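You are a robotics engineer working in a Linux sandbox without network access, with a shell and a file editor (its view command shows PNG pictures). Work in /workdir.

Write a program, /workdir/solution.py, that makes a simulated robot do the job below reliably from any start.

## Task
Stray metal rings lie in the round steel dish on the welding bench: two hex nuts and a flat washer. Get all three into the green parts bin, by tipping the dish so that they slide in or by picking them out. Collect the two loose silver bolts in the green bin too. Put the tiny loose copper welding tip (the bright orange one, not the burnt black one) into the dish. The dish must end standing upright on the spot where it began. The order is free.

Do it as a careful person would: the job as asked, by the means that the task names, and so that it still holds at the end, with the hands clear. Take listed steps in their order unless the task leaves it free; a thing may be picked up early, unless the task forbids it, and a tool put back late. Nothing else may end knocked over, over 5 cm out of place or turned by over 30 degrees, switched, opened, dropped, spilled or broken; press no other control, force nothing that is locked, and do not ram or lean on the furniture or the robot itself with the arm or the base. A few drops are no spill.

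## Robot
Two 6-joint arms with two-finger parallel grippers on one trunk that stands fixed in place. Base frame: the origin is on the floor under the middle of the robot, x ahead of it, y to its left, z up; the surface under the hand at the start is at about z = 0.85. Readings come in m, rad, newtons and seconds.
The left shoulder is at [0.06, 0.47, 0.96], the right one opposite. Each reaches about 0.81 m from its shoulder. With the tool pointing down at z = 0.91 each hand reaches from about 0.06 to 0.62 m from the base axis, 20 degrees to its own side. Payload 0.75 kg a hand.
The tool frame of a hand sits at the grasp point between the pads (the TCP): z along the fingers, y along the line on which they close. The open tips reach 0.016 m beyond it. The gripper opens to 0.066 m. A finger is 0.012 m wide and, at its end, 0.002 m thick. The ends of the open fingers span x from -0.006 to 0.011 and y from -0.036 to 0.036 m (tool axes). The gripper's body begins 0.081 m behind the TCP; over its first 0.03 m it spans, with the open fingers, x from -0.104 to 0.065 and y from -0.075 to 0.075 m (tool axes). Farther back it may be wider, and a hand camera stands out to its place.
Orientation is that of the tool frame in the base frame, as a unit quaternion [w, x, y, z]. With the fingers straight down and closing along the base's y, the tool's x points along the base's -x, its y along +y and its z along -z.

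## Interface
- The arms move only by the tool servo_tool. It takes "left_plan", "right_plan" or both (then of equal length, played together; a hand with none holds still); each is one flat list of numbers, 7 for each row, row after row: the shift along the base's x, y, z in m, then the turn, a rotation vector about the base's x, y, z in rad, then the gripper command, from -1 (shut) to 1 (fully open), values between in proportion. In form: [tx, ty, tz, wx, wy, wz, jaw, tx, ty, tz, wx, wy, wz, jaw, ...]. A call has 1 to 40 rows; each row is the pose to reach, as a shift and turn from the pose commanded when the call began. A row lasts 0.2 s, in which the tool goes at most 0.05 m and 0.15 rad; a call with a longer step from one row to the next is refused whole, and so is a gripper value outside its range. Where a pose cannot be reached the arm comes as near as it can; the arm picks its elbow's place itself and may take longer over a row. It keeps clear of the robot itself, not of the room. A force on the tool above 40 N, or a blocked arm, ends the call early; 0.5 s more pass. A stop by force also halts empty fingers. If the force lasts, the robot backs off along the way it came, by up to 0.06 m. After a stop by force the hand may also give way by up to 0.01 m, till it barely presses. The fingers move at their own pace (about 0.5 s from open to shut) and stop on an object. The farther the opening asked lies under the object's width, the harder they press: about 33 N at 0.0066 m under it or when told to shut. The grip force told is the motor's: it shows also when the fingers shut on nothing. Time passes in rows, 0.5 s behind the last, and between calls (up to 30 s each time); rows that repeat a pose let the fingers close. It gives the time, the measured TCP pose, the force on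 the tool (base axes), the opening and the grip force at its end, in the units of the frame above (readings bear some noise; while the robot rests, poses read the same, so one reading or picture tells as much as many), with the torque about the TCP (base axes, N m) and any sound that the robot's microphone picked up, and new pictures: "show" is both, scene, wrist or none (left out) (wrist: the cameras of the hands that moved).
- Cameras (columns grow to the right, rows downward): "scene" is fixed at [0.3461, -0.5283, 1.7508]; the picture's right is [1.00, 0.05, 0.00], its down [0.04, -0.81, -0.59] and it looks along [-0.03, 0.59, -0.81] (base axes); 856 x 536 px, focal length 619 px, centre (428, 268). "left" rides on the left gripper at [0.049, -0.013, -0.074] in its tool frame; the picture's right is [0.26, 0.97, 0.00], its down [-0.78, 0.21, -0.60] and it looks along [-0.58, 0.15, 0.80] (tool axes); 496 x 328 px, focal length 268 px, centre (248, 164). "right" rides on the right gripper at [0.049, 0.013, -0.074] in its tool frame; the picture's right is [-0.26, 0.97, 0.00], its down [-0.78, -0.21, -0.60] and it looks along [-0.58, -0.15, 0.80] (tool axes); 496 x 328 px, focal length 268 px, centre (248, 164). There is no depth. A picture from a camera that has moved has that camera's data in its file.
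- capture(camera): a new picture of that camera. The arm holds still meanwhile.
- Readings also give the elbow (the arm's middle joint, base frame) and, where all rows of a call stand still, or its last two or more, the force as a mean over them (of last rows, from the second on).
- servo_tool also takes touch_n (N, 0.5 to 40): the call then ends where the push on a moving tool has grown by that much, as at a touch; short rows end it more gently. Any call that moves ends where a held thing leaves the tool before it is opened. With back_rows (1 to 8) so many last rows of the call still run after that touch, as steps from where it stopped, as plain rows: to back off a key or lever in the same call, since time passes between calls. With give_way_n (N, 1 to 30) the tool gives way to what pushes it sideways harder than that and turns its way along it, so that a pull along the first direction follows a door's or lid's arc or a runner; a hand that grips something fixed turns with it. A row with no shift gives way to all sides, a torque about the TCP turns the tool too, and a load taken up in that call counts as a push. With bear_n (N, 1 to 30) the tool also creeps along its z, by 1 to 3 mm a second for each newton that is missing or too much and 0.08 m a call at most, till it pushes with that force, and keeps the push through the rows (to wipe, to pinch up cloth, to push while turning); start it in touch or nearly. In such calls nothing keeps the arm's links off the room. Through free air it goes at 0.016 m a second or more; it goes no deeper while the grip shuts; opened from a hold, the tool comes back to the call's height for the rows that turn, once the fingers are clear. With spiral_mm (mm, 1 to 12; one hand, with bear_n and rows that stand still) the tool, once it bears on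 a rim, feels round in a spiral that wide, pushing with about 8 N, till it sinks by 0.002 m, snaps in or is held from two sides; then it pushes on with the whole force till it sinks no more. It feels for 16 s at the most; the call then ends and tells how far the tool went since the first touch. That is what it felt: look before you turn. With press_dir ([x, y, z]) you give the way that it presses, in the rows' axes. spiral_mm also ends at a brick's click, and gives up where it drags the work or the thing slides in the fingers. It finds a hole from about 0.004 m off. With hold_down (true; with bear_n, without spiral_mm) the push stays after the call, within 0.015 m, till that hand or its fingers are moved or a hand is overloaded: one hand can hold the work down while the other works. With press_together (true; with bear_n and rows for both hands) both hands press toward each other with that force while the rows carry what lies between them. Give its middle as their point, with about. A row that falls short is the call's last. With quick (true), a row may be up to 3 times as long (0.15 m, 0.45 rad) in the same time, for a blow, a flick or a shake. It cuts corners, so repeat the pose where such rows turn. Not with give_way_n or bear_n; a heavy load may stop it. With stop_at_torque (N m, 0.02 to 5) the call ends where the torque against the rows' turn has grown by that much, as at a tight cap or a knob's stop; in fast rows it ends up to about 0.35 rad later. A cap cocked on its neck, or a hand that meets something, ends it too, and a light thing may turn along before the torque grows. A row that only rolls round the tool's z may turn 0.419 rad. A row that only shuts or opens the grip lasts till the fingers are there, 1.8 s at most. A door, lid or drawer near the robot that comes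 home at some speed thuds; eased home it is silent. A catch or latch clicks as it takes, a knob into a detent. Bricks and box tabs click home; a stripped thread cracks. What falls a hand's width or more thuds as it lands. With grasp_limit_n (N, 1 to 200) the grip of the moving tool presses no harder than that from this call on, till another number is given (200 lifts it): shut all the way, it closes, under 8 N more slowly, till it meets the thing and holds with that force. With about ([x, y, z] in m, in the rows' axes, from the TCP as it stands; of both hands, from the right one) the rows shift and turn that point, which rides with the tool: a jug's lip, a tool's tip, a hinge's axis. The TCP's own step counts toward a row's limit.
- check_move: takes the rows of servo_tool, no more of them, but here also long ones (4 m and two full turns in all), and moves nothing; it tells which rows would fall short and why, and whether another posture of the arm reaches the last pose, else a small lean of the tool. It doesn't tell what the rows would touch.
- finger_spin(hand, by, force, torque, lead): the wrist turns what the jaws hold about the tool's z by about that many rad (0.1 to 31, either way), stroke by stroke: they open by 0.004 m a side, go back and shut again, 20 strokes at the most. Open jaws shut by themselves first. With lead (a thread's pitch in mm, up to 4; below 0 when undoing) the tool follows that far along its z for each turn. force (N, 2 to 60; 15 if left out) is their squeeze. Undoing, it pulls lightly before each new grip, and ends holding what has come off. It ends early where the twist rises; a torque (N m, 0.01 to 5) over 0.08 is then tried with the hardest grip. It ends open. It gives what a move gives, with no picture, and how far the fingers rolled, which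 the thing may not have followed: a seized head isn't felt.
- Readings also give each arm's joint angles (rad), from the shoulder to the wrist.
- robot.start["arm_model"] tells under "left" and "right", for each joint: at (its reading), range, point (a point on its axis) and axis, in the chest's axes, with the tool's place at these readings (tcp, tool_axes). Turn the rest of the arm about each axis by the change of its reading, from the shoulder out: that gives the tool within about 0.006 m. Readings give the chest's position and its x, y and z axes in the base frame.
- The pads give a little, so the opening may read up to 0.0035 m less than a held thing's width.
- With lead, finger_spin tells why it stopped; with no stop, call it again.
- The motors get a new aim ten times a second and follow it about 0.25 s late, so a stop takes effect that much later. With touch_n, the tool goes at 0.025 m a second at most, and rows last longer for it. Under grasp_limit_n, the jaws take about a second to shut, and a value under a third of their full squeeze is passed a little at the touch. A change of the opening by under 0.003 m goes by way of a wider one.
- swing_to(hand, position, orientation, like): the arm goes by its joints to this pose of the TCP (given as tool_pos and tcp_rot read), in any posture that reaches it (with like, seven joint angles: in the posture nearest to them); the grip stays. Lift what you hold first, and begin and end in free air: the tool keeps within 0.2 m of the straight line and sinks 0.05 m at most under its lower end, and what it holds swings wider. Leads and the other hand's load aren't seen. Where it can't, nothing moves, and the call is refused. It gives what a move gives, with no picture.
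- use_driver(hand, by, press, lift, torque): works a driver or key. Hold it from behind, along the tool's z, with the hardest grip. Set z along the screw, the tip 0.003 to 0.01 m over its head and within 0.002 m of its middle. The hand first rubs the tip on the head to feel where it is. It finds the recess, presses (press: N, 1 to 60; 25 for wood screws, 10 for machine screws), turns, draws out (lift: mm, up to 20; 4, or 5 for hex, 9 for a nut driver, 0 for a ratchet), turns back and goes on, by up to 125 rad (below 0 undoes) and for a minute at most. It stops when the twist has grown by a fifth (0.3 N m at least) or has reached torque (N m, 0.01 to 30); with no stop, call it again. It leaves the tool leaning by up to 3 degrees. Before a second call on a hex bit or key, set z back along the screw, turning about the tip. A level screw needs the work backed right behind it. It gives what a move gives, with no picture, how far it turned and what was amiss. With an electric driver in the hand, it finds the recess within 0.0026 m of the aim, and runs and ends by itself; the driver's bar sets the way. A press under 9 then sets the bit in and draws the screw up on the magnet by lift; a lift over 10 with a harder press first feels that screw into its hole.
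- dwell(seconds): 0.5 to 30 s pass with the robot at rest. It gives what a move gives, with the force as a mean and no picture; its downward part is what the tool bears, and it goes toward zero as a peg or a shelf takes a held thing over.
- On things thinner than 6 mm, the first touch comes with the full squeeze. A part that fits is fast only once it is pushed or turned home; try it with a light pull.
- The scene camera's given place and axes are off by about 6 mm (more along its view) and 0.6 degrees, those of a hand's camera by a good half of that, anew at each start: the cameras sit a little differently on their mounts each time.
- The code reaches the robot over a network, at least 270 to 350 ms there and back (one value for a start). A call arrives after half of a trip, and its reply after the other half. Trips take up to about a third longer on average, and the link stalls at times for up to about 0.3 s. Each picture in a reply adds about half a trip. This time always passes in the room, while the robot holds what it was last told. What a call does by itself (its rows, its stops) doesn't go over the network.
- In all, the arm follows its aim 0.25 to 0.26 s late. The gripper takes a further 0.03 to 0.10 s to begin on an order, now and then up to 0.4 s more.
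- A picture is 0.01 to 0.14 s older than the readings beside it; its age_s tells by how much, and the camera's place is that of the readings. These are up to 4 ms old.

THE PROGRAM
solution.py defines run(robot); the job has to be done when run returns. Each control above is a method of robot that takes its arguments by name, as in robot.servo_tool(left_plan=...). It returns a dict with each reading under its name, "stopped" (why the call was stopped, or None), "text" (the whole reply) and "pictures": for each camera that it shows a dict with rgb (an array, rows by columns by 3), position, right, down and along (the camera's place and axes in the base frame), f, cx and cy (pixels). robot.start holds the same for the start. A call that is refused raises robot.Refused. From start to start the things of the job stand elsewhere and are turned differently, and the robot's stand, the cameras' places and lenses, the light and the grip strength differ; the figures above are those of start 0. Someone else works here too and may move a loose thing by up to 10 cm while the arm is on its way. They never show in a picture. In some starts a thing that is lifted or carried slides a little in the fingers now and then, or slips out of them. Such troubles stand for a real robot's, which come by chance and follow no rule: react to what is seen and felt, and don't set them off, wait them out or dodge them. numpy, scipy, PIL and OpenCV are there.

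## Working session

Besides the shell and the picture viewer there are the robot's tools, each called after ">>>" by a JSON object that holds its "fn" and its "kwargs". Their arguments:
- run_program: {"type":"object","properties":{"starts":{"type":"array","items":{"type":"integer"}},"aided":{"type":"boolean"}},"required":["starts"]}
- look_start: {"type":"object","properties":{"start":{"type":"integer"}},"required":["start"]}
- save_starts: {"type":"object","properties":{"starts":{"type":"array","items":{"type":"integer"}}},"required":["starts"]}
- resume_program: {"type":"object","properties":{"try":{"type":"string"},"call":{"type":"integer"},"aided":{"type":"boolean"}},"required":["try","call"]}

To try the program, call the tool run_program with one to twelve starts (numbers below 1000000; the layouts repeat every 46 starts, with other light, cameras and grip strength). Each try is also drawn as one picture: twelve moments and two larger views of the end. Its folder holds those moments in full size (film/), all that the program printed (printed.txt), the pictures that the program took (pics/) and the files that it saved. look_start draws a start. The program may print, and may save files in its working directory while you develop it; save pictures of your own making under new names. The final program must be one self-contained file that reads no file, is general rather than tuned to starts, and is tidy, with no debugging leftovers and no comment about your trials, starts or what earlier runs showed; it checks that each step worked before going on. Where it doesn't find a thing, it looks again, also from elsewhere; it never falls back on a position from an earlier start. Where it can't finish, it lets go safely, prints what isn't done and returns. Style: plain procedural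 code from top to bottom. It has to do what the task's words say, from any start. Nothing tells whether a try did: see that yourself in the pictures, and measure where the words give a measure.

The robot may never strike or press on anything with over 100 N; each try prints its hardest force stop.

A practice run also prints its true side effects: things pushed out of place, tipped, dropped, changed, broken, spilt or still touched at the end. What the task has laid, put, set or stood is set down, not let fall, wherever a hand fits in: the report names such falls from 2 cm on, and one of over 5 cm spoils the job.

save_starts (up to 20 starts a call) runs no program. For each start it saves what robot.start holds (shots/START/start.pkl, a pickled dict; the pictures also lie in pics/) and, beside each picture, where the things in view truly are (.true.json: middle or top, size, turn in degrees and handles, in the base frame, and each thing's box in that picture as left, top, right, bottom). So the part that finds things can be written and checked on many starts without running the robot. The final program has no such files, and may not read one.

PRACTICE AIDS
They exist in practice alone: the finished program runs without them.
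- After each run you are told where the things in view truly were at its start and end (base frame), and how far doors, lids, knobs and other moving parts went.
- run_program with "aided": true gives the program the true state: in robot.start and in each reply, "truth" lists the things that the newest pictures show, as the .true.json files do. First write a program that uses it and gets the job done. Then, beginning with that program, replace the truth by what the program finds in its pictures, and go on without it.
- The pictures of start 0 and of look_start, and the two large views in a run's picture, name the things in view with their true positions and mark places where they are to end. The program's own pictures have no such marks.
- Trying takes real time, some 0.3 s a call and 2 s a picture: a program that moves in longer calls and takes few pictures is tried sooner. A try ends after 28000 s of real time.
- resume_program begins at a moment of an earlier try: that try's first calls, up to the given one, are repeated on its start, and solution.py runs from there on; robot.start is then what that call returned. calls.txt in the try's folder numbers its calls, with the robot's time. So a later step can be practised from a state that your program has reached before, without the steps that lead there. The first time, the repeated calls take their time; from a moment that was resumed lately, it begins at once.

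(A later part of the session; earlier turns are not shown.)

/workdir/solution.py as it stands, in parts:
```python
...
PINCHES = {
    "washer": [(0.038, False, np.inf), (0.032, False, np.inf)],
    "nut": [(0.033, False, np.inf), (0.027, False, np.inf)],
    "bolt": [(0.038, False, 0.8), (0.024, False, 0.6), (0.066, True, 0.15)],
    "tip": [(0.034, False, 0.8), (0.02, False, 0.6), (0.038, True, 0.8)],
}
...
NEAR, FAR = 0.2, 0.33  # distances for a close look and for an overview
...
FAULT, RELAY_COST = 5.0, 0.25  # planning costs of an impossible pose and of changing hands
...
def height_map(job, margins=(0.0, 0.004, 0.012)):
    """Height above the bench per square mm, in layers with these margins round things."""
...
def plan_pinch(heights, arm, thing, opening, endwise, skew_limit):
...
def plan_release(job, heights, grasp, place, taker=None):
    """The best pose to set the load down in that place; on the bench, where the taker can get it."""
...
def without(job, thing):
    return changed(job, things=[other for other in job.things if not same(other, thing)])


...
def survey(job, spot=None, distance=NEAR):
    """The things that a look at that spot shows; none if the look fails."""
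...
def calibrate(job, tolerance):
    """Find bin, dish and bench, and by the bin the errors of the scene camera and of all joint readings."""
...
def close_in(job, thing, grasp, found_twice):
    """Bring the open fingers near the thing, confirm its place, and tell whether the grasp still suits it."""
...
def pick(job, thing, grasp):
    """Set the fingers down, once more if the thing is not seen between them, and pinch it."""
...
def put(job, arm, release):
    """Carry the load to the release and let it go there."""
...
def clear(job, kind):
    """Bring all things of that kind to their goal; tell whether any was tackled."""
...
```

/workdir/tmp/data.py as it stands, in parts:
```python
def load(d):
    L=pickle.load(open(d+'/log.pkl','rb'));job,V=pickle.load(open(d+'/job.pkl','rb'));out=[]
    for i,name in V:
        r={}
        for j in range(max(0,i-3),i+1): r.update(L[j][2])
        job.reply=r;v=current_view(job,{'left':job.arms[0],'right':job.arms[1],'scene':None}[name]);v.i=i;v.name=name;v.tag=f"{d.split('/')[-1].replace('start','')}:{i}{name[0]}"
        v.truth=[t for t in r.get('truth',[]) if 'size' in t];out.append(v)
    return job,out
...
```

```bash
cd /workdir && cat src/p6.py
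```

```text
# ---------------------------------------------------------------- keeping track of things

def same(thing, other):
    return thing.kind == other.kind and apart(thing, other) < 0.013


def without(job, thing):
    return changed(job, things=[other for other in job.things if not same(other, thing)])


def at_goal(thing):
    return thing.place == KINDS[thing.kind].goal


def astray(things, kind):
    """Those things of that kind that are not at their goal, the surest first."""
    return sorted((thing for thing in things if thing.kind == kind and not at_goal(thing)),
                  key=lambda thing: -thing.score)


def notice(job, view):
    """Bring the places of dish, bin and loose things up to date, and return the things in view."""
    dish = find_dish(view)
    if dish is not None and (0 if view.arm else 0.02) < length(dish - job.dish) < 0.12:
        job.dish = dish
    pose = None if view.arm else find_bin(view)
    if pose is not None and length(pose[:2] - job.bin[:2]) > 0.01:
        job.bin = pose
    walls = height_map(changed(job, things=[]))
    seen = [thing for thing in find_things(job, view, walls)
            if thing.score > KINDS[thing.kind].sure or any(same(thing, old) for old in job.things)]

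    def outdated(old):
        plain = length(middle_of(old) - view.origin) < 1.3 * NEAR and in_sight(view, walls, middle_of(old))
        return any(same(thing, old) for thing in seen) or (plain and not at_goal(old))

    job.view, job.things = view, seen + [old for old in job.things if not outdated(old)]
    note('SEEN', view.arm and view.arm.name, 'dish', dish, '; '.join(f"{t.kind} {t.place} {t.at.round(3)} {t.score:.2f}" for t in seen)) #DEV
    return seen


def survey(job, spot=None, distance=NEAR):
    """The things that a look at that spot shows; none if the look fails."""
    try:
        return notice(job, look_at(job, spot, distance))
    except Setback as setback:
        print("No view:", setback); note('SETBACK', setback)
        return []


def find_vessel(job, finder, name):
    """Look from the scene camera, then from the hands, until the finder sees the bin or the dish."""
    for spot in (None, None, *SWEEP):
        with suppress(Setback):
            found = finder(look_at(job, spot, FAR, BIN_HEIGHT))
            if found is not None:
                return found
    raise Setback(f"the {name} is nowhere to be seen")


def calibrate(job, tolerance):
    """Find bin, dish and bench, and by the bin the errors of the scene camera and of all joint readings."""
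    job.bin = find_vessel(job, find_bin, "green bin")
    job.dish = find_vessel(job, find_dish, "dish")
    views = [look_at(job, job.bin[:2], FAR, BIN_HEIGHT / 2, [arm]) for arm in job.arms for _ in range(4)]
    scene = look_at(job)
    fits = [fit_calibration([scene, *views], job.bin + [0, 0, flip]) for flip in (0, np.pi)]
    miss, values = min(fits, key=lambda fit: fit[0])
    note('calib', [round(float(f[0]), 2) for f in fits], values[:3], np.degrees(values[9:]).round(1)) #DEV
    if miss > tolerance:
        raise Setback("the views of the bin do not agree")
    job.bin, job.scene_error, job.arms[0].offset, job.arms[1].offset = np.split(values, [3, 9, 15])
    views = [located(scene, job.scene_error)] + [located(view, view.arm.offset) for view in views]
    job.edge, job.bin_home = find_bench_edge(views), job.bin[:2]
    note('EDGE', job.edge) #DEV
    for view in views:
        notice(job, view)
    survey(job, job.dish)
    began = find_dish(located(job.first_view, job.scene_error))
    job.dish_home = began if began is not None and 0.03 < length(began - job.dish) < 0.12 else job.dish


def gaps(job, focus):
    """Spot after spot on the bench, each where a thing lost near the focus may best have escaped the views so far."""
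    survey(job)
    grid = np.array(list(product(job.edge + np.arange(0.02, FRONT, 0.025), np.arange(AREA[0, 1], FREE[1, 1], 0.025))))
    grid = grid[np.minimum(bin_distance(job, grid), length(grid - job.dish) - DISH_RIM[0]) > 0.02]
    cells = np.array([cell for cell in grid if arms_near(job, cell, 0.76)])
    doubt, distances = np.exp(-length(cells - focus) / 0.3), length(cells[:, None] - cells)
    while True:
        walls = height_map(changed(job, things=[]))
        hidden = [not in_sight(job.view, walls, np.r_[cell, BENCH + 0.015]) for cell in cells]
        doubt[~((distances < 0.03) @ hidden)] *= 0.15
        best = (doubt * ((distances < 0.07) @ doubt)).argmax()
        doubt[distances[best] < 0.06] *= 0.4
        yield cells[best]


def hunt(job, kind, spots, distance):
    """Inspect what seems to be astray, and these spots while any is missing, until a hand sees one."""
    for _ in range(45):
        leads, missing = astray(job.things, kind), job.placed[kind] < KINDS[kind].count
        spot = leads[0].at if leads else next(spots, None) if missing else None
        if spot is None:
            break
        for thing in astray(survey(job, spot, NEAR if leads else distance), kind):
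            if length(thing.at - spot) < 0.06:
                return thing
        if leads:
            job.things = without(job, leads[0]).things
    return None


def recount(job, kind):
    """Look into the goal for things of that kind that have got lost on the way there."""
    for _ in range(3):
        if job.placed[kind] < KINDS[kind].count and job.trails[kind]:
            seen = survey(job, job.dish if KINDS[kind].goal == "dish" else job.bin[:2])
            count = sum(thing.kind == kind and at_goal(thing) and thing.score > KINDS[kind].sure for thing in seen)
            job.placed[kind] = max(job.placed[kind], count)


def locate(job, kind):
    """A fresh close measure of a thing of that kind that is not at its goal, or None."""
    likely = job.trails[kind][:3] + [job.dish] * 2 * (kind in RING_EDGES)
    unseen = gaps(job, likely[0] if likely else job.bin[:2])
    thing = hunt(job, kind, iter(likely * 2), NEAR) or hunt(job, kind, islice(unseen, 5), 1.4 * NEAR)
    if thing is None:
        recount(job, kind)
    return thing or hunt(job, kind, islice(unseen, 32), 1.4 * NEAR)


# ---------------------------------------------------------------- the job

def take_aim(job, thing, grasp, floor_error=0.0):
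    """Measure the thing anew from where the hand is, and tell whether it was seen."""
    view = look(job, grasp.arm)
    known, seen = job.things, astray(notice(job, changed(view, origin=view.origin - floor_error * UP)), thing.kind)
    matches = [new for new in seen if apart(new, thing) < 0.02]
    if matches:
        thing.at, thing.seen_by = min(matches, key=lambda new: apart(new, thing)).at, grasp.arm
    elif any(not any(same(new, old) for old in known) for new in seen):
        raise Setback(f"the {thing.kind} has been moved")
    return bool(matches)


def close_in(job, thing, grasp, found_twice):
    """Bring the open fingers near the thing, confirm its place, and tell whether the grasp still suits it."""
    arm, (position, axes) = grasp.arm, pinch_pose(thing, grasp.values, grasp.opening)
    reach(job, arm, position - STAND_OFF * axes[:, 2], axes, grasp.opening)
    for closer in (True, False):
        seen = take_aim(job, thing, grasp)
        if pinch_cost(height_map(without(job, thing)), arm, thing, grasp.values[None], grasp.opening)[0] > FAULT + 0.5:
            note('SETBACK', 'regrasp') #DEV
            return False
        if closer:
            position, _ = pinch_pose(thing, grasp.values, grasp.opening)
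            move(job, arm, line(arm, tool_pose(job, arm)[0], position - STAND_OFF / 2 * axes[:, 2], axes))
    if not (seen or (found_twice and thing.seen_by is arm)):
        raise Setback(f"the {thing.kind} is not seen where it was")
    return True


def let_go(job, arm, play=RELEASE_PLAY):
    """Open the fingers by that much; if they catch in a ring's hole, draw them out of it and open again."""
    arm.load, gap = None, finger_gap(job, arm) + max(play, RELEASE_PLAY)
    for _ in range(4):
        with suppress(Setback):
            grip(job, arm, gap)
            if finger_gap(job, arm) > RELEASE_PLAY - 0.001:
                break
            note('SETBACK', 'caught', finger_gap(job, arm)) #DEV
            grip(job, arm, 0)
            position, axes = tool_pose(job, arm)
            move(job, arm, line(arm, position, position + 0.01 * UP, axes))


def pick(job, thing, grasp):
    """Set the fingers down, once more if the thing is not seen between them, and pinch it."""
    arm, (position, axes) = grasp.arm, pinch_pose(thing, grasp.values, grasp.opening)
    for _ in range(3):
        height = touch_down(job, arm, position, axes, 0.012, FIRMNESS[thing.kind])
        if height > 0.008:
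            raise Setback(f"the fingers do not get down to the {thing.kind}")
        _b = thing.at #DEV
        _s = take_aim(job, thing, grasp, min(height + 0.001, 0.001))
        position, _ = pinch_pose(thing, grasp.values, grasp.opening)
        aside = (position - tool_pose(job, arm)[0]) @ np.cross(axes[:, 1], UP)
        note('AIM', thing.kind, _s, np.degrees(grasp.values[1]).round(), round(height*1e3, 1), round(aside*1e3, 1), ((thing.at-_b)*1e3).round(1)) #DEV
        if abs(aside) < 0.12 * max(KINDS[thing.kind].long, 0.025):
            break
    for _ in range(3):
        with suppress(Setback):
            grip(job, arm, 0)
            break
    note('GAP', thing.kind, finger_gap(job, arm)) #DEV
    if not KINDS[thing.kind].wide - 0.004 < finger_gap(job, arm) < grasp.span + 0.003:
        let_go(job, arm, grasp.opening - finger_gap(job, arm))
        raise Setback(f"the fingers missed the {thing.kind}")
    arm.load = grasp


def put(job, arm, release):
    """Carry the load to the release and let it go there."""
    if release.cost >= FAULT:
        raise Setback(f"this hand finds no room to set the {arm.load.kind} down")
    bring_inward(job, arm)
    reach(job, arm, release.position + 0.03 * UP, release.axes, 0)
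    if touch_down(job, arm, release.position, release.axes, 0, 0) > 0.012:
        raise Setback(f"the {arm.load.kind} cannot be set down in the {release.place}")
    thing = laid(arm.load, release)
    job.things.append(thing)
    job.placed[thing.kind] += at_goal(thing)
    job.relays = 0 if at_goal(thing) else job.relays + 1
    let_go(job, arm)


def tow(job, vessel, contact, distance):
    """Slide the dish or the bin that far, if a hand can."""
    plan = min((plan_tow(job, arm, vessel, contact, distance) for arm in job.arms), key=lambda each: each.cost)
    note('TOW', vessel, plan.arm.name, contact, distance, plan.ends, round(plan.cost, 2)) #DEV
    if plan.cost < FAULT:
        with suppress(Setback):
            reach(job, plan.arm, plan.ends[0], plan.axes, 0)
            move(job, plan.arm, line(plan.arm, *plan.ends, plan.axes))


def slide_bin(job, way):
    """Slide the bin by that part of the way which runs along one of its sides and keeps it off the dish."""
    contacts = from_bin(job.bin, BIN_CONTACTS)[:, :2] - job.bin[:2]
    for contact in sorted(contacts, key=lambda each: -each @ way / length(each))[:2]:
        shift = contact * (contact @ way) / (contact @ contact)
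        if bin_distance(job, job.dish - shift) > DISH_RIM[0]:
            job.bin_slid = True
            tow(job, "bin", contact, length(shift))
            survey(job)
            break


def transfer(job, thing):
    """Take the thing to its goal, or a stage toward it; leave a trail where it may have got lost."""
    trails = job.trails[thing.kind]
    found_twice = any(length(thing.at - earlier) < 0.008 for earlier in trails)
    trails.insert(0, thing.at)
    try:
        for _ in range(3):
            grasp, release = plan_transfer(without(job, thing), thing)
            if grasp is None:
                if found_twice and not job.bin_slid and bin_distance(job, thing.at) < 0.15:
                    slide_bin(job, BIN_ASIDE * (job.bin[:2] - thing.at) / length(job.bin[:2] - thing.at))
                raise Setback(f"no hand can take the {thing.kind} from where it lies")
            note('PLAN', thing.kind, thing.at, grasp.arm.name, np.degrees(grasp.values[:3]).round(), round(grasp.values[3], 3), grasp.opening, round(grasp.cost, 2), release.place, release.at, np.degrees(release.angles).round(), round(release.fall, 3), round(release.cost, 2)) #DEV
            if close_in(job, thing, grasp, found_twice):
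                break
        else:
            raise Setback(f"no grasp suits the {thing.kind}")
        pick(job, thing, grasp)
    finally:
        job.things = without(job, thing).things
    for place in (None, KINDS[thing.kind].goal, "bench", "bench"):
        try:
            put(job, grasp.arm, plan_release(job, height_map(job), grasp, place) if place else release)
            trails.pop(0)
            return
        except Setback as setback:
            print("Carrying was broken off:", setback); note('SETBACK', setback)
            if not holding(job, grasp.arm):
                break
    trails[0] = tool_pose(job, grasp.arm)[0][:2]
    let_go(job, grasp.arm)


def clear(job, kind):
    """Bring all things of that kind to their goal; tell whether any was tackled."""
    tackled, placed = False, None
    for _ in range(10):
        if placed != job.placed[kind]:
            placed = job.placed[kind]
            for arm in job.arms:
                arm.tried.clear()
        thing = locate(job, kind)
        if thing is None:
            break
        tackled = True
        try:
            transfer(job, thing)
            survey(job)
        except Setback as setback:
            print("Trying again:", setback); note('SETBACK', setback)
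    return tackled


def restore_bin(job):
    """Slide the bin back to where it began."""
    for _ in range(4):
        if length(job.bin_home - job.bin[:2]) > 0.015:
            slide_bin(job, job.bin_home - job.bin[:2])
    if length(job.bin_home - job.bin[:2]) > BIN_ASIDE:
        print("Not done: the bin no longer stands where it began.")


def restore_dish(job):
    """If the dish has been shifted, slide it back to where it began."""
    for _ in range(3):
        way = job.dish_home - job.dish
        if length(way) < DISH_PLAY or bin_distance(job, job.dish_home) < DISH_RIM[0]:
            break
        tow(job, "dish", DISH_FLOOR[0] * way / length(way), length(way))
        survey(job, job.dish_home)
    note('HOME', job.dish_home, job.dish) #DEV
    if length(job.dish - job.dish_home) > DISH_PLAY:
        print("Not done: the dish no longer stands where it began.")


def work(job):
    """Calibrate, clear everything, look into bin and dish, and go round again while anything is astray."""
    for tolerance in (1.3, 1.7, 2.5):
        with suppress(Setback):
            calibrate(job, tolerance)
            break
    else:
        raise Setback("the bin and the dish could not be measured")
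    for _ in range(3):
        if not any([clear(job, kind) for kind in KINDS]):
            break
        survey(job, job.bin[:2])
        job.placed["tip"], job.trails["tip"] = 0, job.trails["tip"] + [job.dish]
        recount(job, "tip")
    if job.bin_slid:
        restore_bin(job)
    restore_dish(job)
    make_way(job)


def run(robot):
    """Do the job, park the hands, and print whatever is not done."""
    start = robot.start
    job = Record(robot=robot, reply=start, arms=[make_arm(start, name) for name in ("left", "right")],
                 gains={name: white_balance(picture) for name, picture in start["pictures"].items()},
                 scene_error=np.zeros(6), edge=None, dish=None, dish_home=None, bin=None, bin_home=None, bin_slid=False,
                 things=[], relays=0, placed=dict.fromkeys(KINDS, 0), trails={kind: [] for kind in KINDS})
    _JOB.append(job) #DEV
    job.view = job.first_view = current_view(job, None)
    for arm in job.arms:
        arm.mount = fit_mount(arm, start)
    try:
        work(job)
    except Setback as setback:
        print("Stopped:", setback)
        with suppress(Setback):
            make_way(job)
    for kind, size in KINDS.items():
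        left_out = max(size.count - job.placed[kind], len(astray(job.things, kind)))
        if left_out:
            print(f"Not done: {left_out} {kind} not known to be in the {size.goal}.")
```

```bash
cd /workdir && ls runs/022_start101/ && ls runs/022_start101/pics | head -80 | tr '\n' ' ' && cat tmp/data.py tmp/t_ring.py tmp/mont.py tmp/res.py tmp/dev.sh tmp/final.py tmp/rec.py
```

```text
calls.txt
film
film.png
pics
printed.txt
solution.py
000_left.json 000_left.png 000_right.json 000_right.png 000_scene.json 000_scene.png 006_scene.json 006_scene.png 007_scene.json 007_scene.png 011_left.json 011_left.png 016_left.json 016_left.png 021_left.json 021_left.png 027_left.json 027_left.png 036_right.json 036_right.png 041_right.json 041_right.png 045_right.json 045_right.png 051_right.json 051_right.png 055_scene.json 055_scene.png 059_right.json 059_right.png 064_scene.json 064_scene.png 067_right.json 067_right.png 074_scene.json 074_scene.png 077_left.json 077_left.png 079_left.json 079_left.png 091_left.json 091_left.png 099_scene.json 099_scene.png 102_left.json 102_left.png 109_right.json 109_right.png 117_scene.json 117_scene.png 120_right.json 120_right.png 127_scene.json 127_scene.png 130_right.json 130_right.png 137_scene.json 137_scene.png 140_left.json 140_left.png 149_scene.json 149_scene.png 152_right.json 152_right.png 158_scene.json 158_scene.png 161_left.json 161_left.png 165_left.json 165_left.png 170_left.json 170_left.png 176_left.json 176_left.png 182_scene.json 182_scene.png 185_left.json 185_left.png 193_scene.json 193_scene.png def load(d):
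    L=pickle.load(open(d+'/log.pkl','rb'));job,V=pickle.load(open(d+'/job.pkl','rb'));out=[]
    for i,name in V:
        r={}
        for j in range(max(0,i-3),i+1): r.update(L[j][2])
        job.reply=r;v=current_view(job,{'left':job.arms[0],'right':job.arms[1],'scene':None}[name]);v.i=i;v.name=name;v.tag=f"{d.split('/')[-1].replace('start','')}:{i}{name[0]}"
        v.truth=[t for t in r.get('truth',[]) if 'size' in t];out.append(v)
    return job,out
def u8(a): return np.ascontiguousarray(np.clip(a,0,255).astype(np.uint8))
def label(im,s):
    im=u8(im);im=im if im.ndim==3 else np.dstack([im]*3).copy();cv2.putText(im,s,(1,10),0,.38,(255,255,0),1);return im
def crop(v,c,z,half=.03,res=.0005):
    g=np.mgrid[-half:half-1e-9:res,-half:half-1e-9:res];P=np.dstack([c[0]+g[1],c[1]+g[0],np.full(g[0].shape,z)])
    return cv2.remap(v.rgb,project(v,P).astype(np.float32),None,cv2.INTER_CUBIC)
exec(''.join(open(f).read() for f in('src/p1.py','src/p2.py','src/p3.py','src/p4.py','tmp/common.py','tmp/data.py')))
from multiprocessing import Pool
sys.path.insert(0,'tmp');from mont import mont
cv2.setNumThreads(1)
LIKELY=.3
def one(d):
    job,V=load(d);R=[]
    for v in V:
        D=[t for t in v.truth if 'dish' in t['name']]
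        if not D or v.arm is None: continue
        dt=np.array(D[0]['centre'][:2]);job.dish=dt+[.004,0];walls=height_map(changed(job,things=[]))
        if length(np.r_[dt,.86]-v.origin)>.3 or length(back_project(v,v.centre*[1,.7],0)[:2]-dt)>.1: continue
        F=[]
        for t in sorted(match_rings(v,'dish',job.dish,DISH_FLOOR[0]),key=lambda t:-t.score):
            if place_of(job,t.at)=='dish' and in_sight(v,walls,middle_of(t)) and all(length(t.at-o.at)>.01 for o in F): F.append(t)
        used=set()
        for t in v.truth:
            at=np.array(t.get('centre',[0,0])[:2])+[.004,0]
            if t['name'] not in RING_EDGES or length(at-dt)>.07 or t['centre'][2]>.88: continue
            m=[f for f in F if length(f.at-at)<(.024 if f.score>.45 else .014)];im=label(crop(v,at,.867,.025,.0005),v.tag[2:])
            if m: used.add(id(m[0]));R.append((t['name'],'hit' if m[0].kind==t['name'] else 'wrong',m[0].score,label(crop(v,m[0].at,middle_of(m[0])[2]+.002,.025,.0005),v.tag[2:])))
            elif in_sight(v,walls,np.r_[at,.867]): R.append((t['name'],'miss',0,im))
        R+=[(f.kind,'false',f.score,label(crop(v,f.at,.867,.025,.0005),v.tag[2:])) for f in F if id(f) not in used]
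    return R
if __name__=='__main__':
    with Pool(2) as p: R=sum(p.map(one,sorted(sum((glob.glob(a) for a in sys.argv[1:]),[])),1),[])
    ims=[]
    def lab(r):
        im=r[3].copy();cv2.putText(im,f"{r[1][0]} {r[2]:.2f}",(1,96),0,.4,(255,0,255),1);return im
    for k in RING_EDGES:
        T=sorted([r for r in R if r[0]==k and r[1]!='false'],key=lambda r:r[2]*(r[1]=='hit'));F=sorted([r for r in R if r[0]==k and r[1]=='false'],key=lambda r:-r[2])
        print(k,len(T),'wrong',sum(r[1]=='wrong' and r[2]>.315 for r in T),'<.315',sum(r[2]<.315 for r in T),'<.45',sum(r[2]<.45 for r in T),'false>.315',sum(r[2]>.315 for r in F),[round(float(r[2]),2) for r in F[:8]])
        ims+=[lab(r) for r in T[:18]]+[lab(r) for r in F[:18]]
    mont(ims,'tmp/v.png',18)
import sys
from PIL import Image, ImageDraw
def mont(files,out,cols=3,scale=1.0):
    ims=[Image.open(f).convert('RGB') if isinstance(f,str) else Image.fromarray(f) for f in files]
    w=int(max(i.width for i in ims)*scale);h=int(max(i.height for i in ims)*scale)
    M=Image.new('RGB',(w*cols,h*((len(ims)+cols-1)//cols)))
    for k,i in enumerate(ims):
        i=i.resize((int(i.width*scale),int(i.height*scale)),Image.LANCZOS)
        if isinstance(files[k],str): ImageDraw.Draw(i).text((2,2),'/'.join(files[k].split('/')[-3::2]),fill=(255,255,0))
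        M.paste(i,((k%cols)*w,(k//cols)*h))
    M.save(out)
if __name__=='__main__':
    mont(sys.argv[3:],'/workdir/tmp/v.png',int(sys.argv[1]),float(sys.argv[2]))

def work(job):
    old = pickle.load(open('/workdir/tmp/job67.pkl', 'rb'))[0]
    for k in ('gains', 'scene_error', 'bin', 'dish', 'home', 'edge', 'things', 'placed'): setattr(job, k, getattr(old, k))
    for a, b in zip(job.arms, old.arms): a.offset = b.offset
    for a in job.arms: anchor(job, a)
    survey(job)
    clear(job, 'tip')
    job.bin_home = np.array([0.3557, 0.1869]); restore_bin(job)
    make_way(job)
def fit_mount(arm, start):
    return [a for a in pickle.load(open('/workdir/tmp/job67.pkl', 'rb'))[0].arms if a.name == arm.name][0].mount
_cv2 = current_view
def current_view(job, arm):
    if job.bin is None: return None
    return _cv2(job, arm)
cd /workdir; cat src/p1.py src/p2.py src/p3.py src/p4.py src/p5.py src/p6.py tmp/rec.py > solution.py; python -c "import solution"
import re,ast,collections
s=''.join(open(f'/workdir/src/p{i}.py').read() for i in range(1,7))
s=''.join(l for l in s.splitlines(True) if not l.rstrip().endswith('#DEV'))
s=s.replace("; note('SETBACK', setback)","").replace("_s = take_aim","take_aim").replace(", angles=best[:3]","")
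assert 'note(' not in s and '_JOB' not in s and 'DEV' not in s
open('/workdir/solution.py','w').write(s)
T=ast.parse(s)
used=collections.Counter(n.id for n in ast.walk(T) if isinstance(n,ast.Name) and isinstance(n.ctx,ast.Load))
for n in T.body:
    names=[n.name] if isinstance(n,(ast.FunctionDef,ast.ClassDef)) else [x.id for x in ast.walk(n) if isinstance(x,ast.Name) and isinstance(x.ctx,ast.Store)] if isinstance(n,ast.Assign) else []
    for k in names:
        if not used[k] and k!='run': print('unused',k)
    if isinstance(n,ast.FunctionDef):
        st={x.id for x in ast.walk(n) if isinstance(x,ast.Name) and isinstance(x.ctx,ast.Store)}|{a.arg for a in n.args.args}
        ld={x.id for x in ast.walk(n) if isinstance(x,ast.Name) and isinstance(x.ctx,ast.Load)}
        if st-ld-{'_'}: print('unused local',n.name,st-ld-{'_'})
for i,l in enumerate(s.splitlines(),1):
    if len(l)>120: print('long',i,len(l),l.strip()[:70])
print(len(s.splitlines()),'lines')

import pickle, traceback, zlib, time as _time
np.set_printoptions(suppress=True, linewidth=200, precision=4)
_LOG = []
_NOTES = []
_JOB = []
_VIEWS = []
_cv = current_view
def current_view(job, arm):
    _VIEWS.append((len(_LOG) - 1, arm.name if arm else 'scene')); return _cv(job, arm)
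def note(*a): _NOTES.append(f"[{len(_LOG)-1}] " + ' '.join(str(x) for x in a))
def _TRUTH(job, arm):
    if not arm.load: job.reply = {**job.reply, **job.robot.capture(camera=arm.name)}; current_view(job, arm)
class _Rec:
    def __init__(s, r): s.r = r; s.start = r.start; s.Refused = r.Refused; _LOG.append(('start', {}, r.start))
    def __getattr__(s, n):
        def f(**k):
            out = getattr(s.r, n)(**k); _LOG.append((n, k, out))
            extra = [x for x in out if x not in s.start and 'mean force' not in x and 'allow a turn' not in x and 'so far' not in x and x != 'taken']
            if out['stopped'] or extra: note('   !!', n, out['stopped'], [(x, out[x]) for x in extra])
            return out
        return f
_run = run
def run(robot):
    try: _run(_Rec(robot))
    except Exception: note(traceback.format_exc()); print(traceback.format_exc()[-600:])
    finally:
        pickle.dump(_LOG, open('log.pkl', 'wb')); _JOB and pickle.dump((changed(_JOB[0], robot=None), _VIEWS), open('job.pkl', 'wb')); open('notes.txt', 'w').write('\n'.join(_NOTES) + '\n')
```

```bash
cd /workdir && P=runs/022_start101/pics && python tmp/mont.py 3 1 $P/102_left.png $P/109_right.png $P/120_right.png $P/130_right.png $P/140_left.png; cat runs/022_start101/printed.txt | cut -c1-200 | head -30
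```

```text
Trying again: the fingers missed the washer
Not done: 1 washer not known to be in the bin.
```

View /workdir/tmp/v.png

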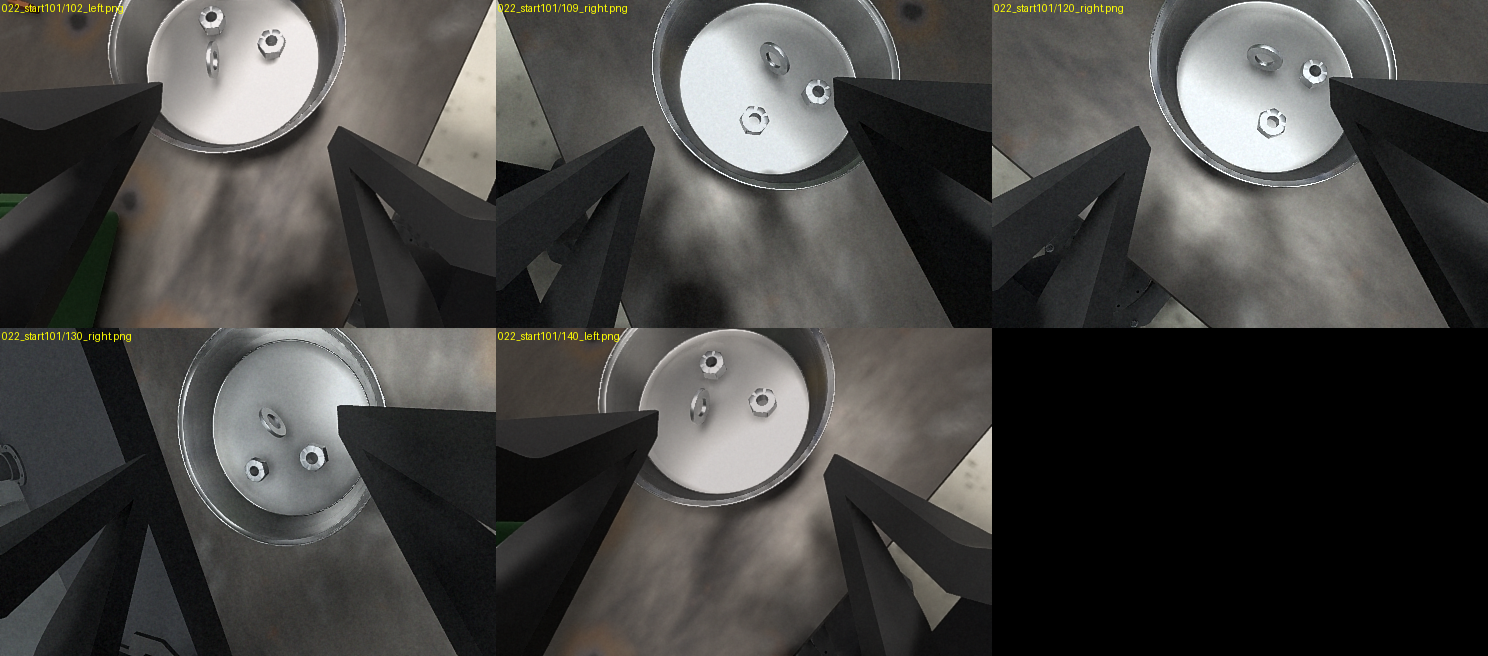

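```bash
cd /workdir && cat runs/02[0-2]_*/printed.txt runs/01[5-9]_*/printed.txt | cut -c1-90 | sort | uniq -c | sort -rn | head -30; ls -d runs/02[0-2]_* runs/01[5-9]_* | wc -l; cat tmp/common.py | head -30; cat tmp/last.py; cat runs/022_start101/pics/102_left.json | head -c 900; ls runs | tr '\n' ' ' | cut -c1-3000
```

```text
     30 Trying again: no hand can take the tip from where it lies to the dish
     12 Trying again: the bolt is not seen where it was
      7 Trying again: the nut has been moved
      6 Trying again: the tip is not seen where it was
      6 Trying again: no hand can take the tip from where it lies
      5 Trying again: the fingers missed the washer
      5 Not done: 1 washer not known to be in the bin.
      3 Trying again: the washer needs another grasp
      3 Not done: 1 tip not known to be in the dish.
      3 Carrying was broken off: stopped in row 10 (left hand): the held thing left the tool; the 
      2 Trying again: the nut is not seen where it was
      2 Not done: 2 nut not known to be in the bin.
      2 Not done: 2 bolt not known to be in the bin.
      2 Not done: 1 bolt not known to be in the bin.
      2 Carrying was broken off: stopped in row 8 (left hand): the held thing left the tool; the c
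      2 Carrying was broken off: stopped in row 4 (left hand): the held thing left the tool; the c
      2 Carrying was broken off: stopped in row 11 (left hand): the held thing left the tool; the 
      1 Trying again: the washer is not seen where it was
      1 Trying again: the washer has been moved
      1 Trying again: the nut needs another grasp
      1 Trying again: the fingers missed the tip
      1 Trying again: the bolt has been moved
      1 No view: the bin has been moved
      1 Carrying was broken off: the bolt slipped out
      1 Carrying was broken off: the bolt cannot be set down in the bin
      1 Carrying was broken off: stopped in row 9 (left hand): the held thing left the tool; the c
      1 Carrying was broken off: stopped in row 6 (left hand): the held thing left the tool; the c
      1 Carrying was broken off: stopped in row 17 (right hand): the held thing left the tool; the
      1 Carrying was broken off: stopped in row 15 (right hand): the held thing left the tool; the
      1 Carrying was broken off: stopped in row 14 (left hand): the held thing left the tool; the 
58
import pickle,sys,json,time,glob
def truth0(s):
    T={}
    for f in glob.glob(f'shots/{s}/pics/*.true.json'):
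        for x in json.load(open(f))['things']:
            if 'size' in x: T[(x['name'],tuple(x['centre']))]=x
    return list(T.values())
def world(T):
    B=[t for t in T if t['name']=='parts bin'][0];a=np.radians(B['yaw']-90)
    b=np.r_[np.array(B['centre'][:2])-.0037*np.array([np.cos(a),np.sin(a)]),a]
    d=np.array([t for t in T if 'dish' in t['name']][0]['centre'][:2])
    th=[Record(kind=t['name'].split()[-1],at=np.array(t['centre'][:2]),heading=np.radians(t['yaw']),place='dish' if t['name'] in('nut','washer') else 'bench') for t in T if t['name'].split()[-1] in KINDS]
    return b,d,th
np.set_printoptions(suppress=True,linewidth=220,precision=3)
import pickle,glob,sys,numpy as np
for r in sorted(glob.glob(sys.argv[1])):
    L=pickle.load(open(r+'/log.pkl','rb'));S={}
    for n,k,o in L[-32:]:
        for t in o.get('truth',[]):
            if 'size' in t and t['name'] in('nut','washer','bolt','parts bin'): S[t['name'],tuple(np.round(t['centre'],2))]=t
    B=[t for t in S.values() if t['name']=='parts bin'][-1];a=np.radians(B['yaw']-90);R=np.array([[np.cos(a),-np.sin(a)],[np.sin(a),np.cos(a)]])
    print(r,sorted(t['name']+('' if (abs((np.array(t['centre'][:2])-B['centre'][:2])@R)<[.115,.072]).all() else '!OUT') for t in S.values() if t['name']!='parts bin'))
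{"position": [0.3429, -0.0203, 1.0364], "right": [-0.8913, -0.4255, -0.157], "down": [-0.4114, 0.9042, -0.1147], "along": [0.1908, -0.0378, -0.981], "f": 267.5, "cx": 248.0, "cy": 164.0, "age_s": 0.022}003_start0 004_start6 005_start23 005_start34 005_start7 006_start34 007_start34 008_start34 009_start0 009_start14 009_start2 009_start22 009_start26 009_start7 010_start0 010_start14 010_start7 011_start1 011_start14 011_start3 011_start4 012_start10 012_start11 012_start12 012_start2 012_start5 012_start6 012_start8 012_start9 013_start13 013_start15 013_start16 013_start17 013_start18 013_start19 013_start20 013_start21 013_start22 013_start23 013_start24 013_start25 014_start15 014_start19 014_start24 014_start26 014_start27 014_start28 014_start29 014_start30 015_start31 015_start32 016_start31 016_start32 016_start33 016_start34 016_start35 016_start53 016_start61 016_start75 017_start107 017_start47 017_start55 017_start60 017_start61 017_start65 017_start67 017_start70 017_start72 017_start81 018_start67 019_start67 020_start48 020_start49 020_start50 020_start51 020_start52 020_start54 020_start56 020_start57 020_start58 020_start59 020_start62 020_start63 021_start50 021_start64 021_start66 021_start68 021_start69 021_start71 021_start73 021_start74 021_start76 021_start77 021_start78 021_start94 022_start101 022_start106 022_start111 022_start113 022_start116 022_start121 022_start125 022_start126 022_start127 022_start92 022_start93 022_start99 
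```

```bash
cd /workdir && export OMP_NUM_THREADS=1 OPENBLAS_NUM_THREADS=1 && python - <<'E'
import pickle,glob
for d in sorted(glob.glob('runs/02[01]_*')+glob.glob('runs/01[5-9]_*')):
    try: L=pickle.load(open(d+'/log.pkl','rb'))
    except Exception: continue
    last=None
    for n,k,r in L:
        T=[t for t in r.get('truth',[]) if t.get('name') in('nut','washer') and 'centre' in t]
        if len(T)>=2: last=T
    if last: print(d[5:],[(t['name'][0],round(t['centre'][2],3),t['size'][2]) for t in last])
print(last[0])
E
```

```text
015_start31 [('w', 0.865, 0.003), ('n', 0.868, 0.008), ('n', 0.868, 0.008)]
015_start32 [('w', 0.865, 0.003), ('n', 0.868, 0.008), ('n', 0.868, 0.008)]
016_start31 [('w', 0.855, 0.003), ('n', 0.858, 0.008), ('n', 0.858, 0.008)]
016_start32 [('w', 0.855, 0.003), ('n', 0.861, 0.008), ('n', 0.86, 0.008)]
016_start33 [('w', 0.855, 0.003), ('n', 0.861, 0.008), ('n', 0.858, 0.008)]
016_start34 [('w', 0.855, 0.003), ('n', 0.858, 0.008), ('n', 0.858, 0.008)]
016_start35 [('w', 0.855, 0.003), ('n', 0.858, 0.008), ('n', 0.858, 0.008)]
016_start53 [('w', 0.855, 0.003), ('n', 0.858, 0.008), ('n', 0.858, 0.008)]
016_start61 [('n', 0.858, 0.008), ('n', 0.858, 0.008)]
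016_start75 [('w', 0.855, 0.003), ('n', 0.858, 0.008)]
017_start107 [('w', 0.855, 0.003), ('n', 0.858, 0.008), ('n', 0.858, 0.008)]
017_start47 [('w', 0.855, 0.003), ('n', 0.86, 0.008), ('n', 0.858, 0.008)]
017_start55 [('w', 0.855, 0.003), ('n', 0.858, 0.008), ('n', 0.858, 0.008)]
017_start60 [('w', 0.855, 0.003), ('n', 0.858, 0.008), ('n', 0.858, 0.008)]
017_start61 [('w', 0.855, 0.003), ('n', 0.858, 0.008), ('n', 0.858, 0.008)]
017_start65 [('w', 0.855, 0.003), ('n', 0.862, 0.008), ('n', 0.858, 0.008)]
017_start67 [('w', 0.855, 0.003), ('n', 0.858, 0.008), ('n', 0.858, 0.008)]
017_start70 [('w', 0.855, 0.003), ('n', 0.861, 0.008), ('n', 0.858, 0.008)]
017_start72 [('w', 0.855, 0.003), ('n', 0.858, 0.008), ('n', 0.858, 0.008)]
017_start81 [('w', 0.855, 0.003), ('n', 0.858, 0.008), ('n', 0.858, 0.008)]
018_start67 [('w', 0.855, 0.003), ('n', 0.858, 0.008), ('n', 0.858, 0.008)]
019_start67 [('w', 0.855, 0.003), ('n', 0.858, 0.008), ('n', 0.858, 0.008)]
020_start48 [('w', 0.855, 0.003), ('n', 0.858, 0.008), ('n', 0.858, 0.008)]
020_start49 [('w', 0.855, 0.003), ('n', 0.861, 0.008), ('n', 0.858, 0.008)]
020_start50 [('n', 0.858, 0.008), ('n', 0.858, 0.008)]
020_start51 [('w', 0.855, 0.003), ('n', 0.858, 0.008), ('n', 0.86, 0.008)]
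020_start52 [('n', 0.858, 0.008), ('n', 0.858, 0.008)]
020_start54 [('w', 0.855, 0.003), ('n', 0.858, 0.008), ('n', 0.858, 0.008)]
020_start56 [('w', 0.855, 0.003), ('n', 0.858, 0.008), ('n', 0.858, 0.008)]
020_start57 [('w', 0.855, 0.003), ('n', 0.86, 0.008), ('n', 0.858, 0.008)]
020_start58 [('w', 0.855, 0.003), ('n', 0.862, 0.008), ('n', 0.858, 0.008)]
020_start59 [('w', 0.855, 0.003), ('n', 0.858, 0.008), ('n', 0.859, 0.008)]
020_start62 [('w', 0.855, 0.003), ('n', 0.858, 0.008), ('n', 0.858, 0.008)]
020_start63 [('w', 0.855, 0.003), ('n', 0.858, 0.008), ('n', 0.858, 0.008)]
021_start50 [('w', 0.855, 0.003), ('n', 0.858, 0.008), ('n', 0.858, 0.008)]
021_start64 [('w', 0.855, 0.003), ('n', 0.858, 0.008), ('n', 0.858, 0.008)]
021_start66 [('w', 0.855, 0.003), ('n', 0.858, 0.008), ('n', 0.858, 0.008)]
021_start68 [('w', 0.855, 0.003), ('n', 0.858, 0.008), ('n', 0.858, 0.008)]
021_start69 [('w', 0.855, 0.003), ('n', 0.859, 0.008), ('n', 0.858, 0.008)]
021_start71 [('w', 0.855, 0.003), ('n', 0.858, 0.008), ('n', 0.858, 0.008)]
021_start73 [('w', 0.855, 0.003), ('n', 0.858, 0.008), ('n', 0.861, 0.008)]
021_start74 [('w', 0.855, 0.003), ('n', 0.858, 0.008), ('n', 0.859, 0.008)]
021_start76 [('w', 0.855, 0.003), ('n', 0.858, 0.008), ('n', 0.858, 0.008)]
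021_start77 [('w', 0.855, 0.003), ('n', 0.858, 0.008), ('n', 0.858, 0.008)]
021_start78 [('w', 0.855, 0.003), ('n', 0.861, 0.008), ('n', 0.869, 0.008)]
021_start94 [('w', 0.855, 0.003), ('n', 0.861, 0.008), ('n', 0.858, 0.008)]
{'name': 'washer', 'centre': [0.484, 0.006, 0.855], 'size': [0.024, 0.024, 0.003], 'yaw': 34.0, 'tilt': 0, 'foot_top_z': [0.854, 0.857]}
```

```bash
cd /workdir && export OMP_NUM_THREADS=1 OPENBLAS_NUM_THREADS=1 && cat > tmp/edge_exp.py <<'E'

# practice harness: stand rings on edge on the bench / in the dish, then look at them from many sides
_search = search
_MODE = [False]
def search(cost, low, high, effort=1):
    low, high = np.array(low, float), np.array(high, float)
    if _MODE[0] and len(low) == 4: low[1], high[1], low[2], high[2] = -0.9, -0.85, -0.001, 0.001
    if _MODE[0] and len(low) == 5: low[1], high[1], low[2], high[2] = 0.66, 0.7, -0.01, 0.01
    return _search(cost, low, high, effort)
def work(job):
    calibrate(job, 2.5)
    for kind, place in (('nut', 'bench'), ('washer', 'bench'), ('nut', 'dish')):
        try:
            thing = [t for t in survey(job, job.dish) if t.kind == kind and t.place == 'dish'][0]
            _MODE[0] = True
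            j = without(job, thing); H = height_map(j)
            G = [plan_pinch(H, a, thing, *PINCHES[kind][0]) for a in job.arms]
            O = [(g, plan_release(j, H, g, place)) for g in G]
            _MODE[0] = False
            g, r = min(O, key=lambda o: o[0].cost + o[1].cost)
            print(kind, place, g.cost, r.cost, r.at)
            if g.cost > FAULT or r.cost > FAULT: continue
            close_in(job, thing, g, True); pick(job, thing, g); job.things = without(job, thing).things
            put(job, g.arm, r)
            for k in range(5): survey(job, r.at, NEAR * (1 + 0.4 * (k > 2)))
            for a in job.arms: a.tried.clear()
        except (Setback, IndexError) as e: print('exp', e); _MODE[0] = False
    survey(job)
E
sh tmp/dev.sh && cat tmp/edge_exp.py >> solution.py && python -c "import solution"; python - <<'E'
import pickle,glob
for d in sorted(glob.glob('runs/02[01]_*')+glob.glob('runs/01[1-9]_*')):
    try: L=pickle.load(open(d+'/log.pkl','rb'))
    except Exception: continue
    S={}
    for i,(n,k,r) in enumerate(L):
        for t in r.get('truth',[]):
            if t.get('name') in('nut','washer') and 'centre' in t and 25<t.get('tilt',0)<155 and t['centre'][2]<.885: S.setdefault((t['name'],tuple(t['centre']),t['tilt']),[]).append(i)
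    if S: print(d[5:],str(S)[:300])
E
```

```text
011_start1 {('nut', (0.548, 0.097, 0.863), 49): [289], ('nut', (0.548, 0.097, 0.863), 50): [290, 291, 292, 293, 294, 295, 296, 297, 298, 299, 300, 301, 302, 303, 304, 305, 306, 307, 308, 309, 310, 311, 312, 313, 314, 315, 316, 317, 318, 319, 320, 321, 322, 323, 324, 325, 326, 327, 328, 329, 330, 331, 332, 333,
011_start3 {('nut', (0.431, 0.049, 0.88), 27): [145], ('nut', (0.433, 0.05, 0.871), 27): [146], ('nut', (0.434, 0.049, 0.868), 27): [147]}
012_start12 {('washer', (0.367, 0.135, 0.88), 29): [70], ('washer', (0.364, 0.136, 0.876), 28): [71], ('washer', (0.364, 0.136, 0.874), 28): [72], ('washer', (0.365, 0.136, 0.874), 28): [73], ('nut', (0.379, 0.131, 0.883), 37): [135], ('nut', (0.379, 0.131, 0.883), 38): [136], ('nut', (0.385, 0.137, 0.862), 90)
012_start2 {('nut', (0.467, 0.062, 0.88), 26): [184], ('nut', (0.469, 0.063, 0.873), 26): [186], ('nut', (0.47, 0.064, 0.873), 26): [187], ('nut', (0.47, 0.064, 0.872), 26): [188], ('nut', (0.47, 0.063, 0.867), 26): [189, 190]}
012_start8 {('washer', (0.394, 0.14, 0.88), 36): [67], ('washer', (0.394, 0.14, 0.878), 36): [68], ('washer', (0.394, 0.14, 0.875), 36): [69], ('washer', (0.394, 0.14, 0.871), 36): [70, 71], ('nut', (0.383, 0.144, 0.879), 41): [101], ('nut', (0.385, 0.145, 0.874), 41): [102], ('nut', (0.383, 0.146, 0.872), 41)
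012_start9 {('nut', (0.448, 0.136, 0.875), 48): [172], ('nut', (0.447, 0.137, 0.869), 48): [173], ('nut', (0.446, 0.136, 0.867), 48): [174], ('nut', (0.446, 0.136, 0.864), 48): [175], ('nut', (0.446, 0.136, 0.863), 48): [176]}
013_start15 {('nut', (0.429, 0.106, 0.875), 31): [269], ('nut', (0.428, 0.106, 0.87), 31): [270], ('nut', (0.428, 0.106, 0.867), 31): [271], ('nut', (0.428, 0.106, 0.864), 31): [272, 273]}
013_start19 {('washer', (0.59, 0.035, 0.884), 43): [76], ('washer', (0.593, 0.036, 0.881), 44): [77], ('washer', (0.592, 0.035, 0.879), 43): [78], ('nut', (0.575, 0.023, 0.883), 44): [155], ('nut', (0.578, 0.025, 0.883), 45): [156], ('nut', (0.579, 0.025, 0.883), 46): [157], ('nut', (0.578, 0.024, 0.878), 45): 
013_start22 {('washer', (0.544, -0.03, 0.868), 26): [79], ('nut', (0.578, -0.046, 0.876), 27): [117], ('nut', (0.579, -0.045, 0.871), 28): [118], ('nut', (0.579, -0.045, 0.868), 27): [119], ('nut', (0.579, -0.044, 0.867), 28): [120], ('nut', (0.579, -0.045, 0.867), 28): [121]}
014_start15 {('washer', (0.329, -0.049, 0.872), 33): [194], ('washer', (0.329, -0.048, 0.867), 33): [195], ('washer', (0.328, -0.049, 0.863), 33): [196], ('washer', (0.329, -0.047, 0.862), 33): [197], ('washer', (0.329, -0.047, 0.861), 33): [198], ('nut', (0.419, 0.106, 0.877), 44): [320], ('nut', (0.418, 0.107
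014_start19 {('nut', (0.573, 0.041, 0.882), 40): [227], ('nut', (0.573, 0.041, 0.878), 40): [228], ('nut', (0.571, 0.039, 0.872), 39): [229], ('nut', (0.571, 0.04, 0.872), 39): [230]}
014_start29 {('nut', (0.487, 0.09, 0.879), 34): [194], ('nut', (0.489, 0.093, 0.876), 34): [195], ('nut', (0.489, 0.093, 0.873), 34): [196], ('nut', (0.489, 0.092, 0.873), 34): [197], ('nut', (0.503, 0.098, 0.862), 90): [198, 199, 200, 201, 202, 203, 204, 205, 206, 207, 208, 209, 210, 211, 212, 213, 214, 215, 2
016_start32 {('nut', (0.446, 0.069, 0.884), 27): [118], ('nut', (0.447, 0.069, 0.877), 26): [119], ('nut', (0.447, 0.068, 0.875), 26): [120]}
016_start61 {('nut', (0.402, 0.085, 0.878), 42): [376], ('nut', (0.402, 0.084, 0.872), 42): [377], ('nut', (0.401, 0.083, 0.87), 42): [378], ('nut', (0.401, 0.083, 0.868), 42): [379], ('nut', (0.401, 0.083, 0.865), 42): [380], ('nut', (0.401, 0.083, 0.864), 42): [381]}
016_start75 {('nut', (0.487, 0.094, 0.881), 33): [221], ('nut', (0.487, 0.095, 0.873), 33): [222], ('nut', (0.487, 0.095, 0.87), 33): [223], ('nut', (0.488, 0.096, 0.87), 33): [224], ('nut', (0.498, 0.104, 0.862), 90): [225, 226, 227, 228, 229, 230, 231], ('nut', (0.489, 0.086, 0.884), 37): [258], ('nut', (0.49
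017_start107 {('nut', (0.4, 0.082, 0.879), 41): [172], ('nut', (0.4, 0.082, 0.873), 41): [173], ('nut', (0.402, 0.082, 0.871), 41): [174], ('nut', (0.401, 0.082, 0.868), 41): [175], ('nut', (0.401, 0.083, 0.867), 41): [176], ('nut', (0.447, 0.067, 0.879), 44): [228], ('nut', (0.448, 0.067, 0.874), 44): [229], ('
017_start55 {('nut', (0.581, 0.11, 0.882), 55): [165], ('nut', (0.582, 0.11, 0.877), 55): [166], ('nut', (0.583, 0.109, 0.875), 55): [167], ('nut', (0.584, 0.109, 0.875), 55): [168], ('nut', (0.585, 0.108, 0.874), 56): [169], ('nut', (0.585, 0.108, 0.872), 56): [170], ('nut', (0.582, 0.108, 0.868), 55): [171, 1
017_start61 {('nut', (0.437, 0.1, 0.878), 42): [210], ('nut', (0.436, 0.101, 0.873), 42): [211], ('nut', (0.436, 0.101, 0.871), 42): [212], ('nut', (0.436, 0.101, 0.868), 42): [213, 214]}
017_start65 {('nut', (0.573, 0.037, 0.884), 49): [125], ('nut', (0.573, 0.038, 0.881), 49): [126], ('nut', (0.573, 0.039, 0.881), 49): [127], ('nut', (0.574, 0.04, 0.881), 49): [128], ('nut', (0.574, 0.04, 0.88), 49): [129], ('nut', (0.573, 0.038, 0.884), 41): [187], ('nut', (0.573, 0.037, 0.88), 41): [188], ('
020_start52 {('washer', (0.421, -0.093, 0.865), 112): [75, 76, 77, 78, 79, 80, 81, 82, 83, 84, 85, 86, 87, 88, 89, 90, 91, 92, 93, 94, 95, 96, 97, 98, 99, 100, 101, 102, 103, 104, 105, 106, 107, 108, 109, 110, 111, 112, 113, 114, 115, 116, 117, 118, 119, 120, 121, 122, 123, 124, 125, 126, 127, 128, 129, 130, 13
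020_start54 {('nut', (0.382, 0.144, 0.884), 34): [162], ('nut', (0.383, 0.144, 0.881), 34): [163], ('nut', (0.383, 0.144, 0.873), 34): [164], ('nut', (0.382, 0.142, 0.868), 33): [165, 166]}
020_start58 {('nut', (0.358, 0.125, 0.875), 32): [104], ('nut', (0.358, 0.126, 0.872), 33): [105], ('nut', (0.359, 0.125, 0.87), 33): [106], ('nut', (0.359, 0.125, 0.867), 33): [107], ('nut', (0.359, 0.125, 0.864), 32): [108, 109], ('nut', (0.364, 0.119, 0.863), 43): [146], ('nut', (0.364, 0.119, 0.862), 43): [
021_start68 {('nut', (0.567, -0.037, 0.884), 28): [160], ('nut', (0.568, -0.036, 0.878), 29): [161], ('nut', (0.568, -0.036, 0.873), 28): [162], ('nut', (0.568, -0.037, 0.872), 28): [163], ('nut', (0.568, -0.037, 0.87), 28): [164, 165]}
```

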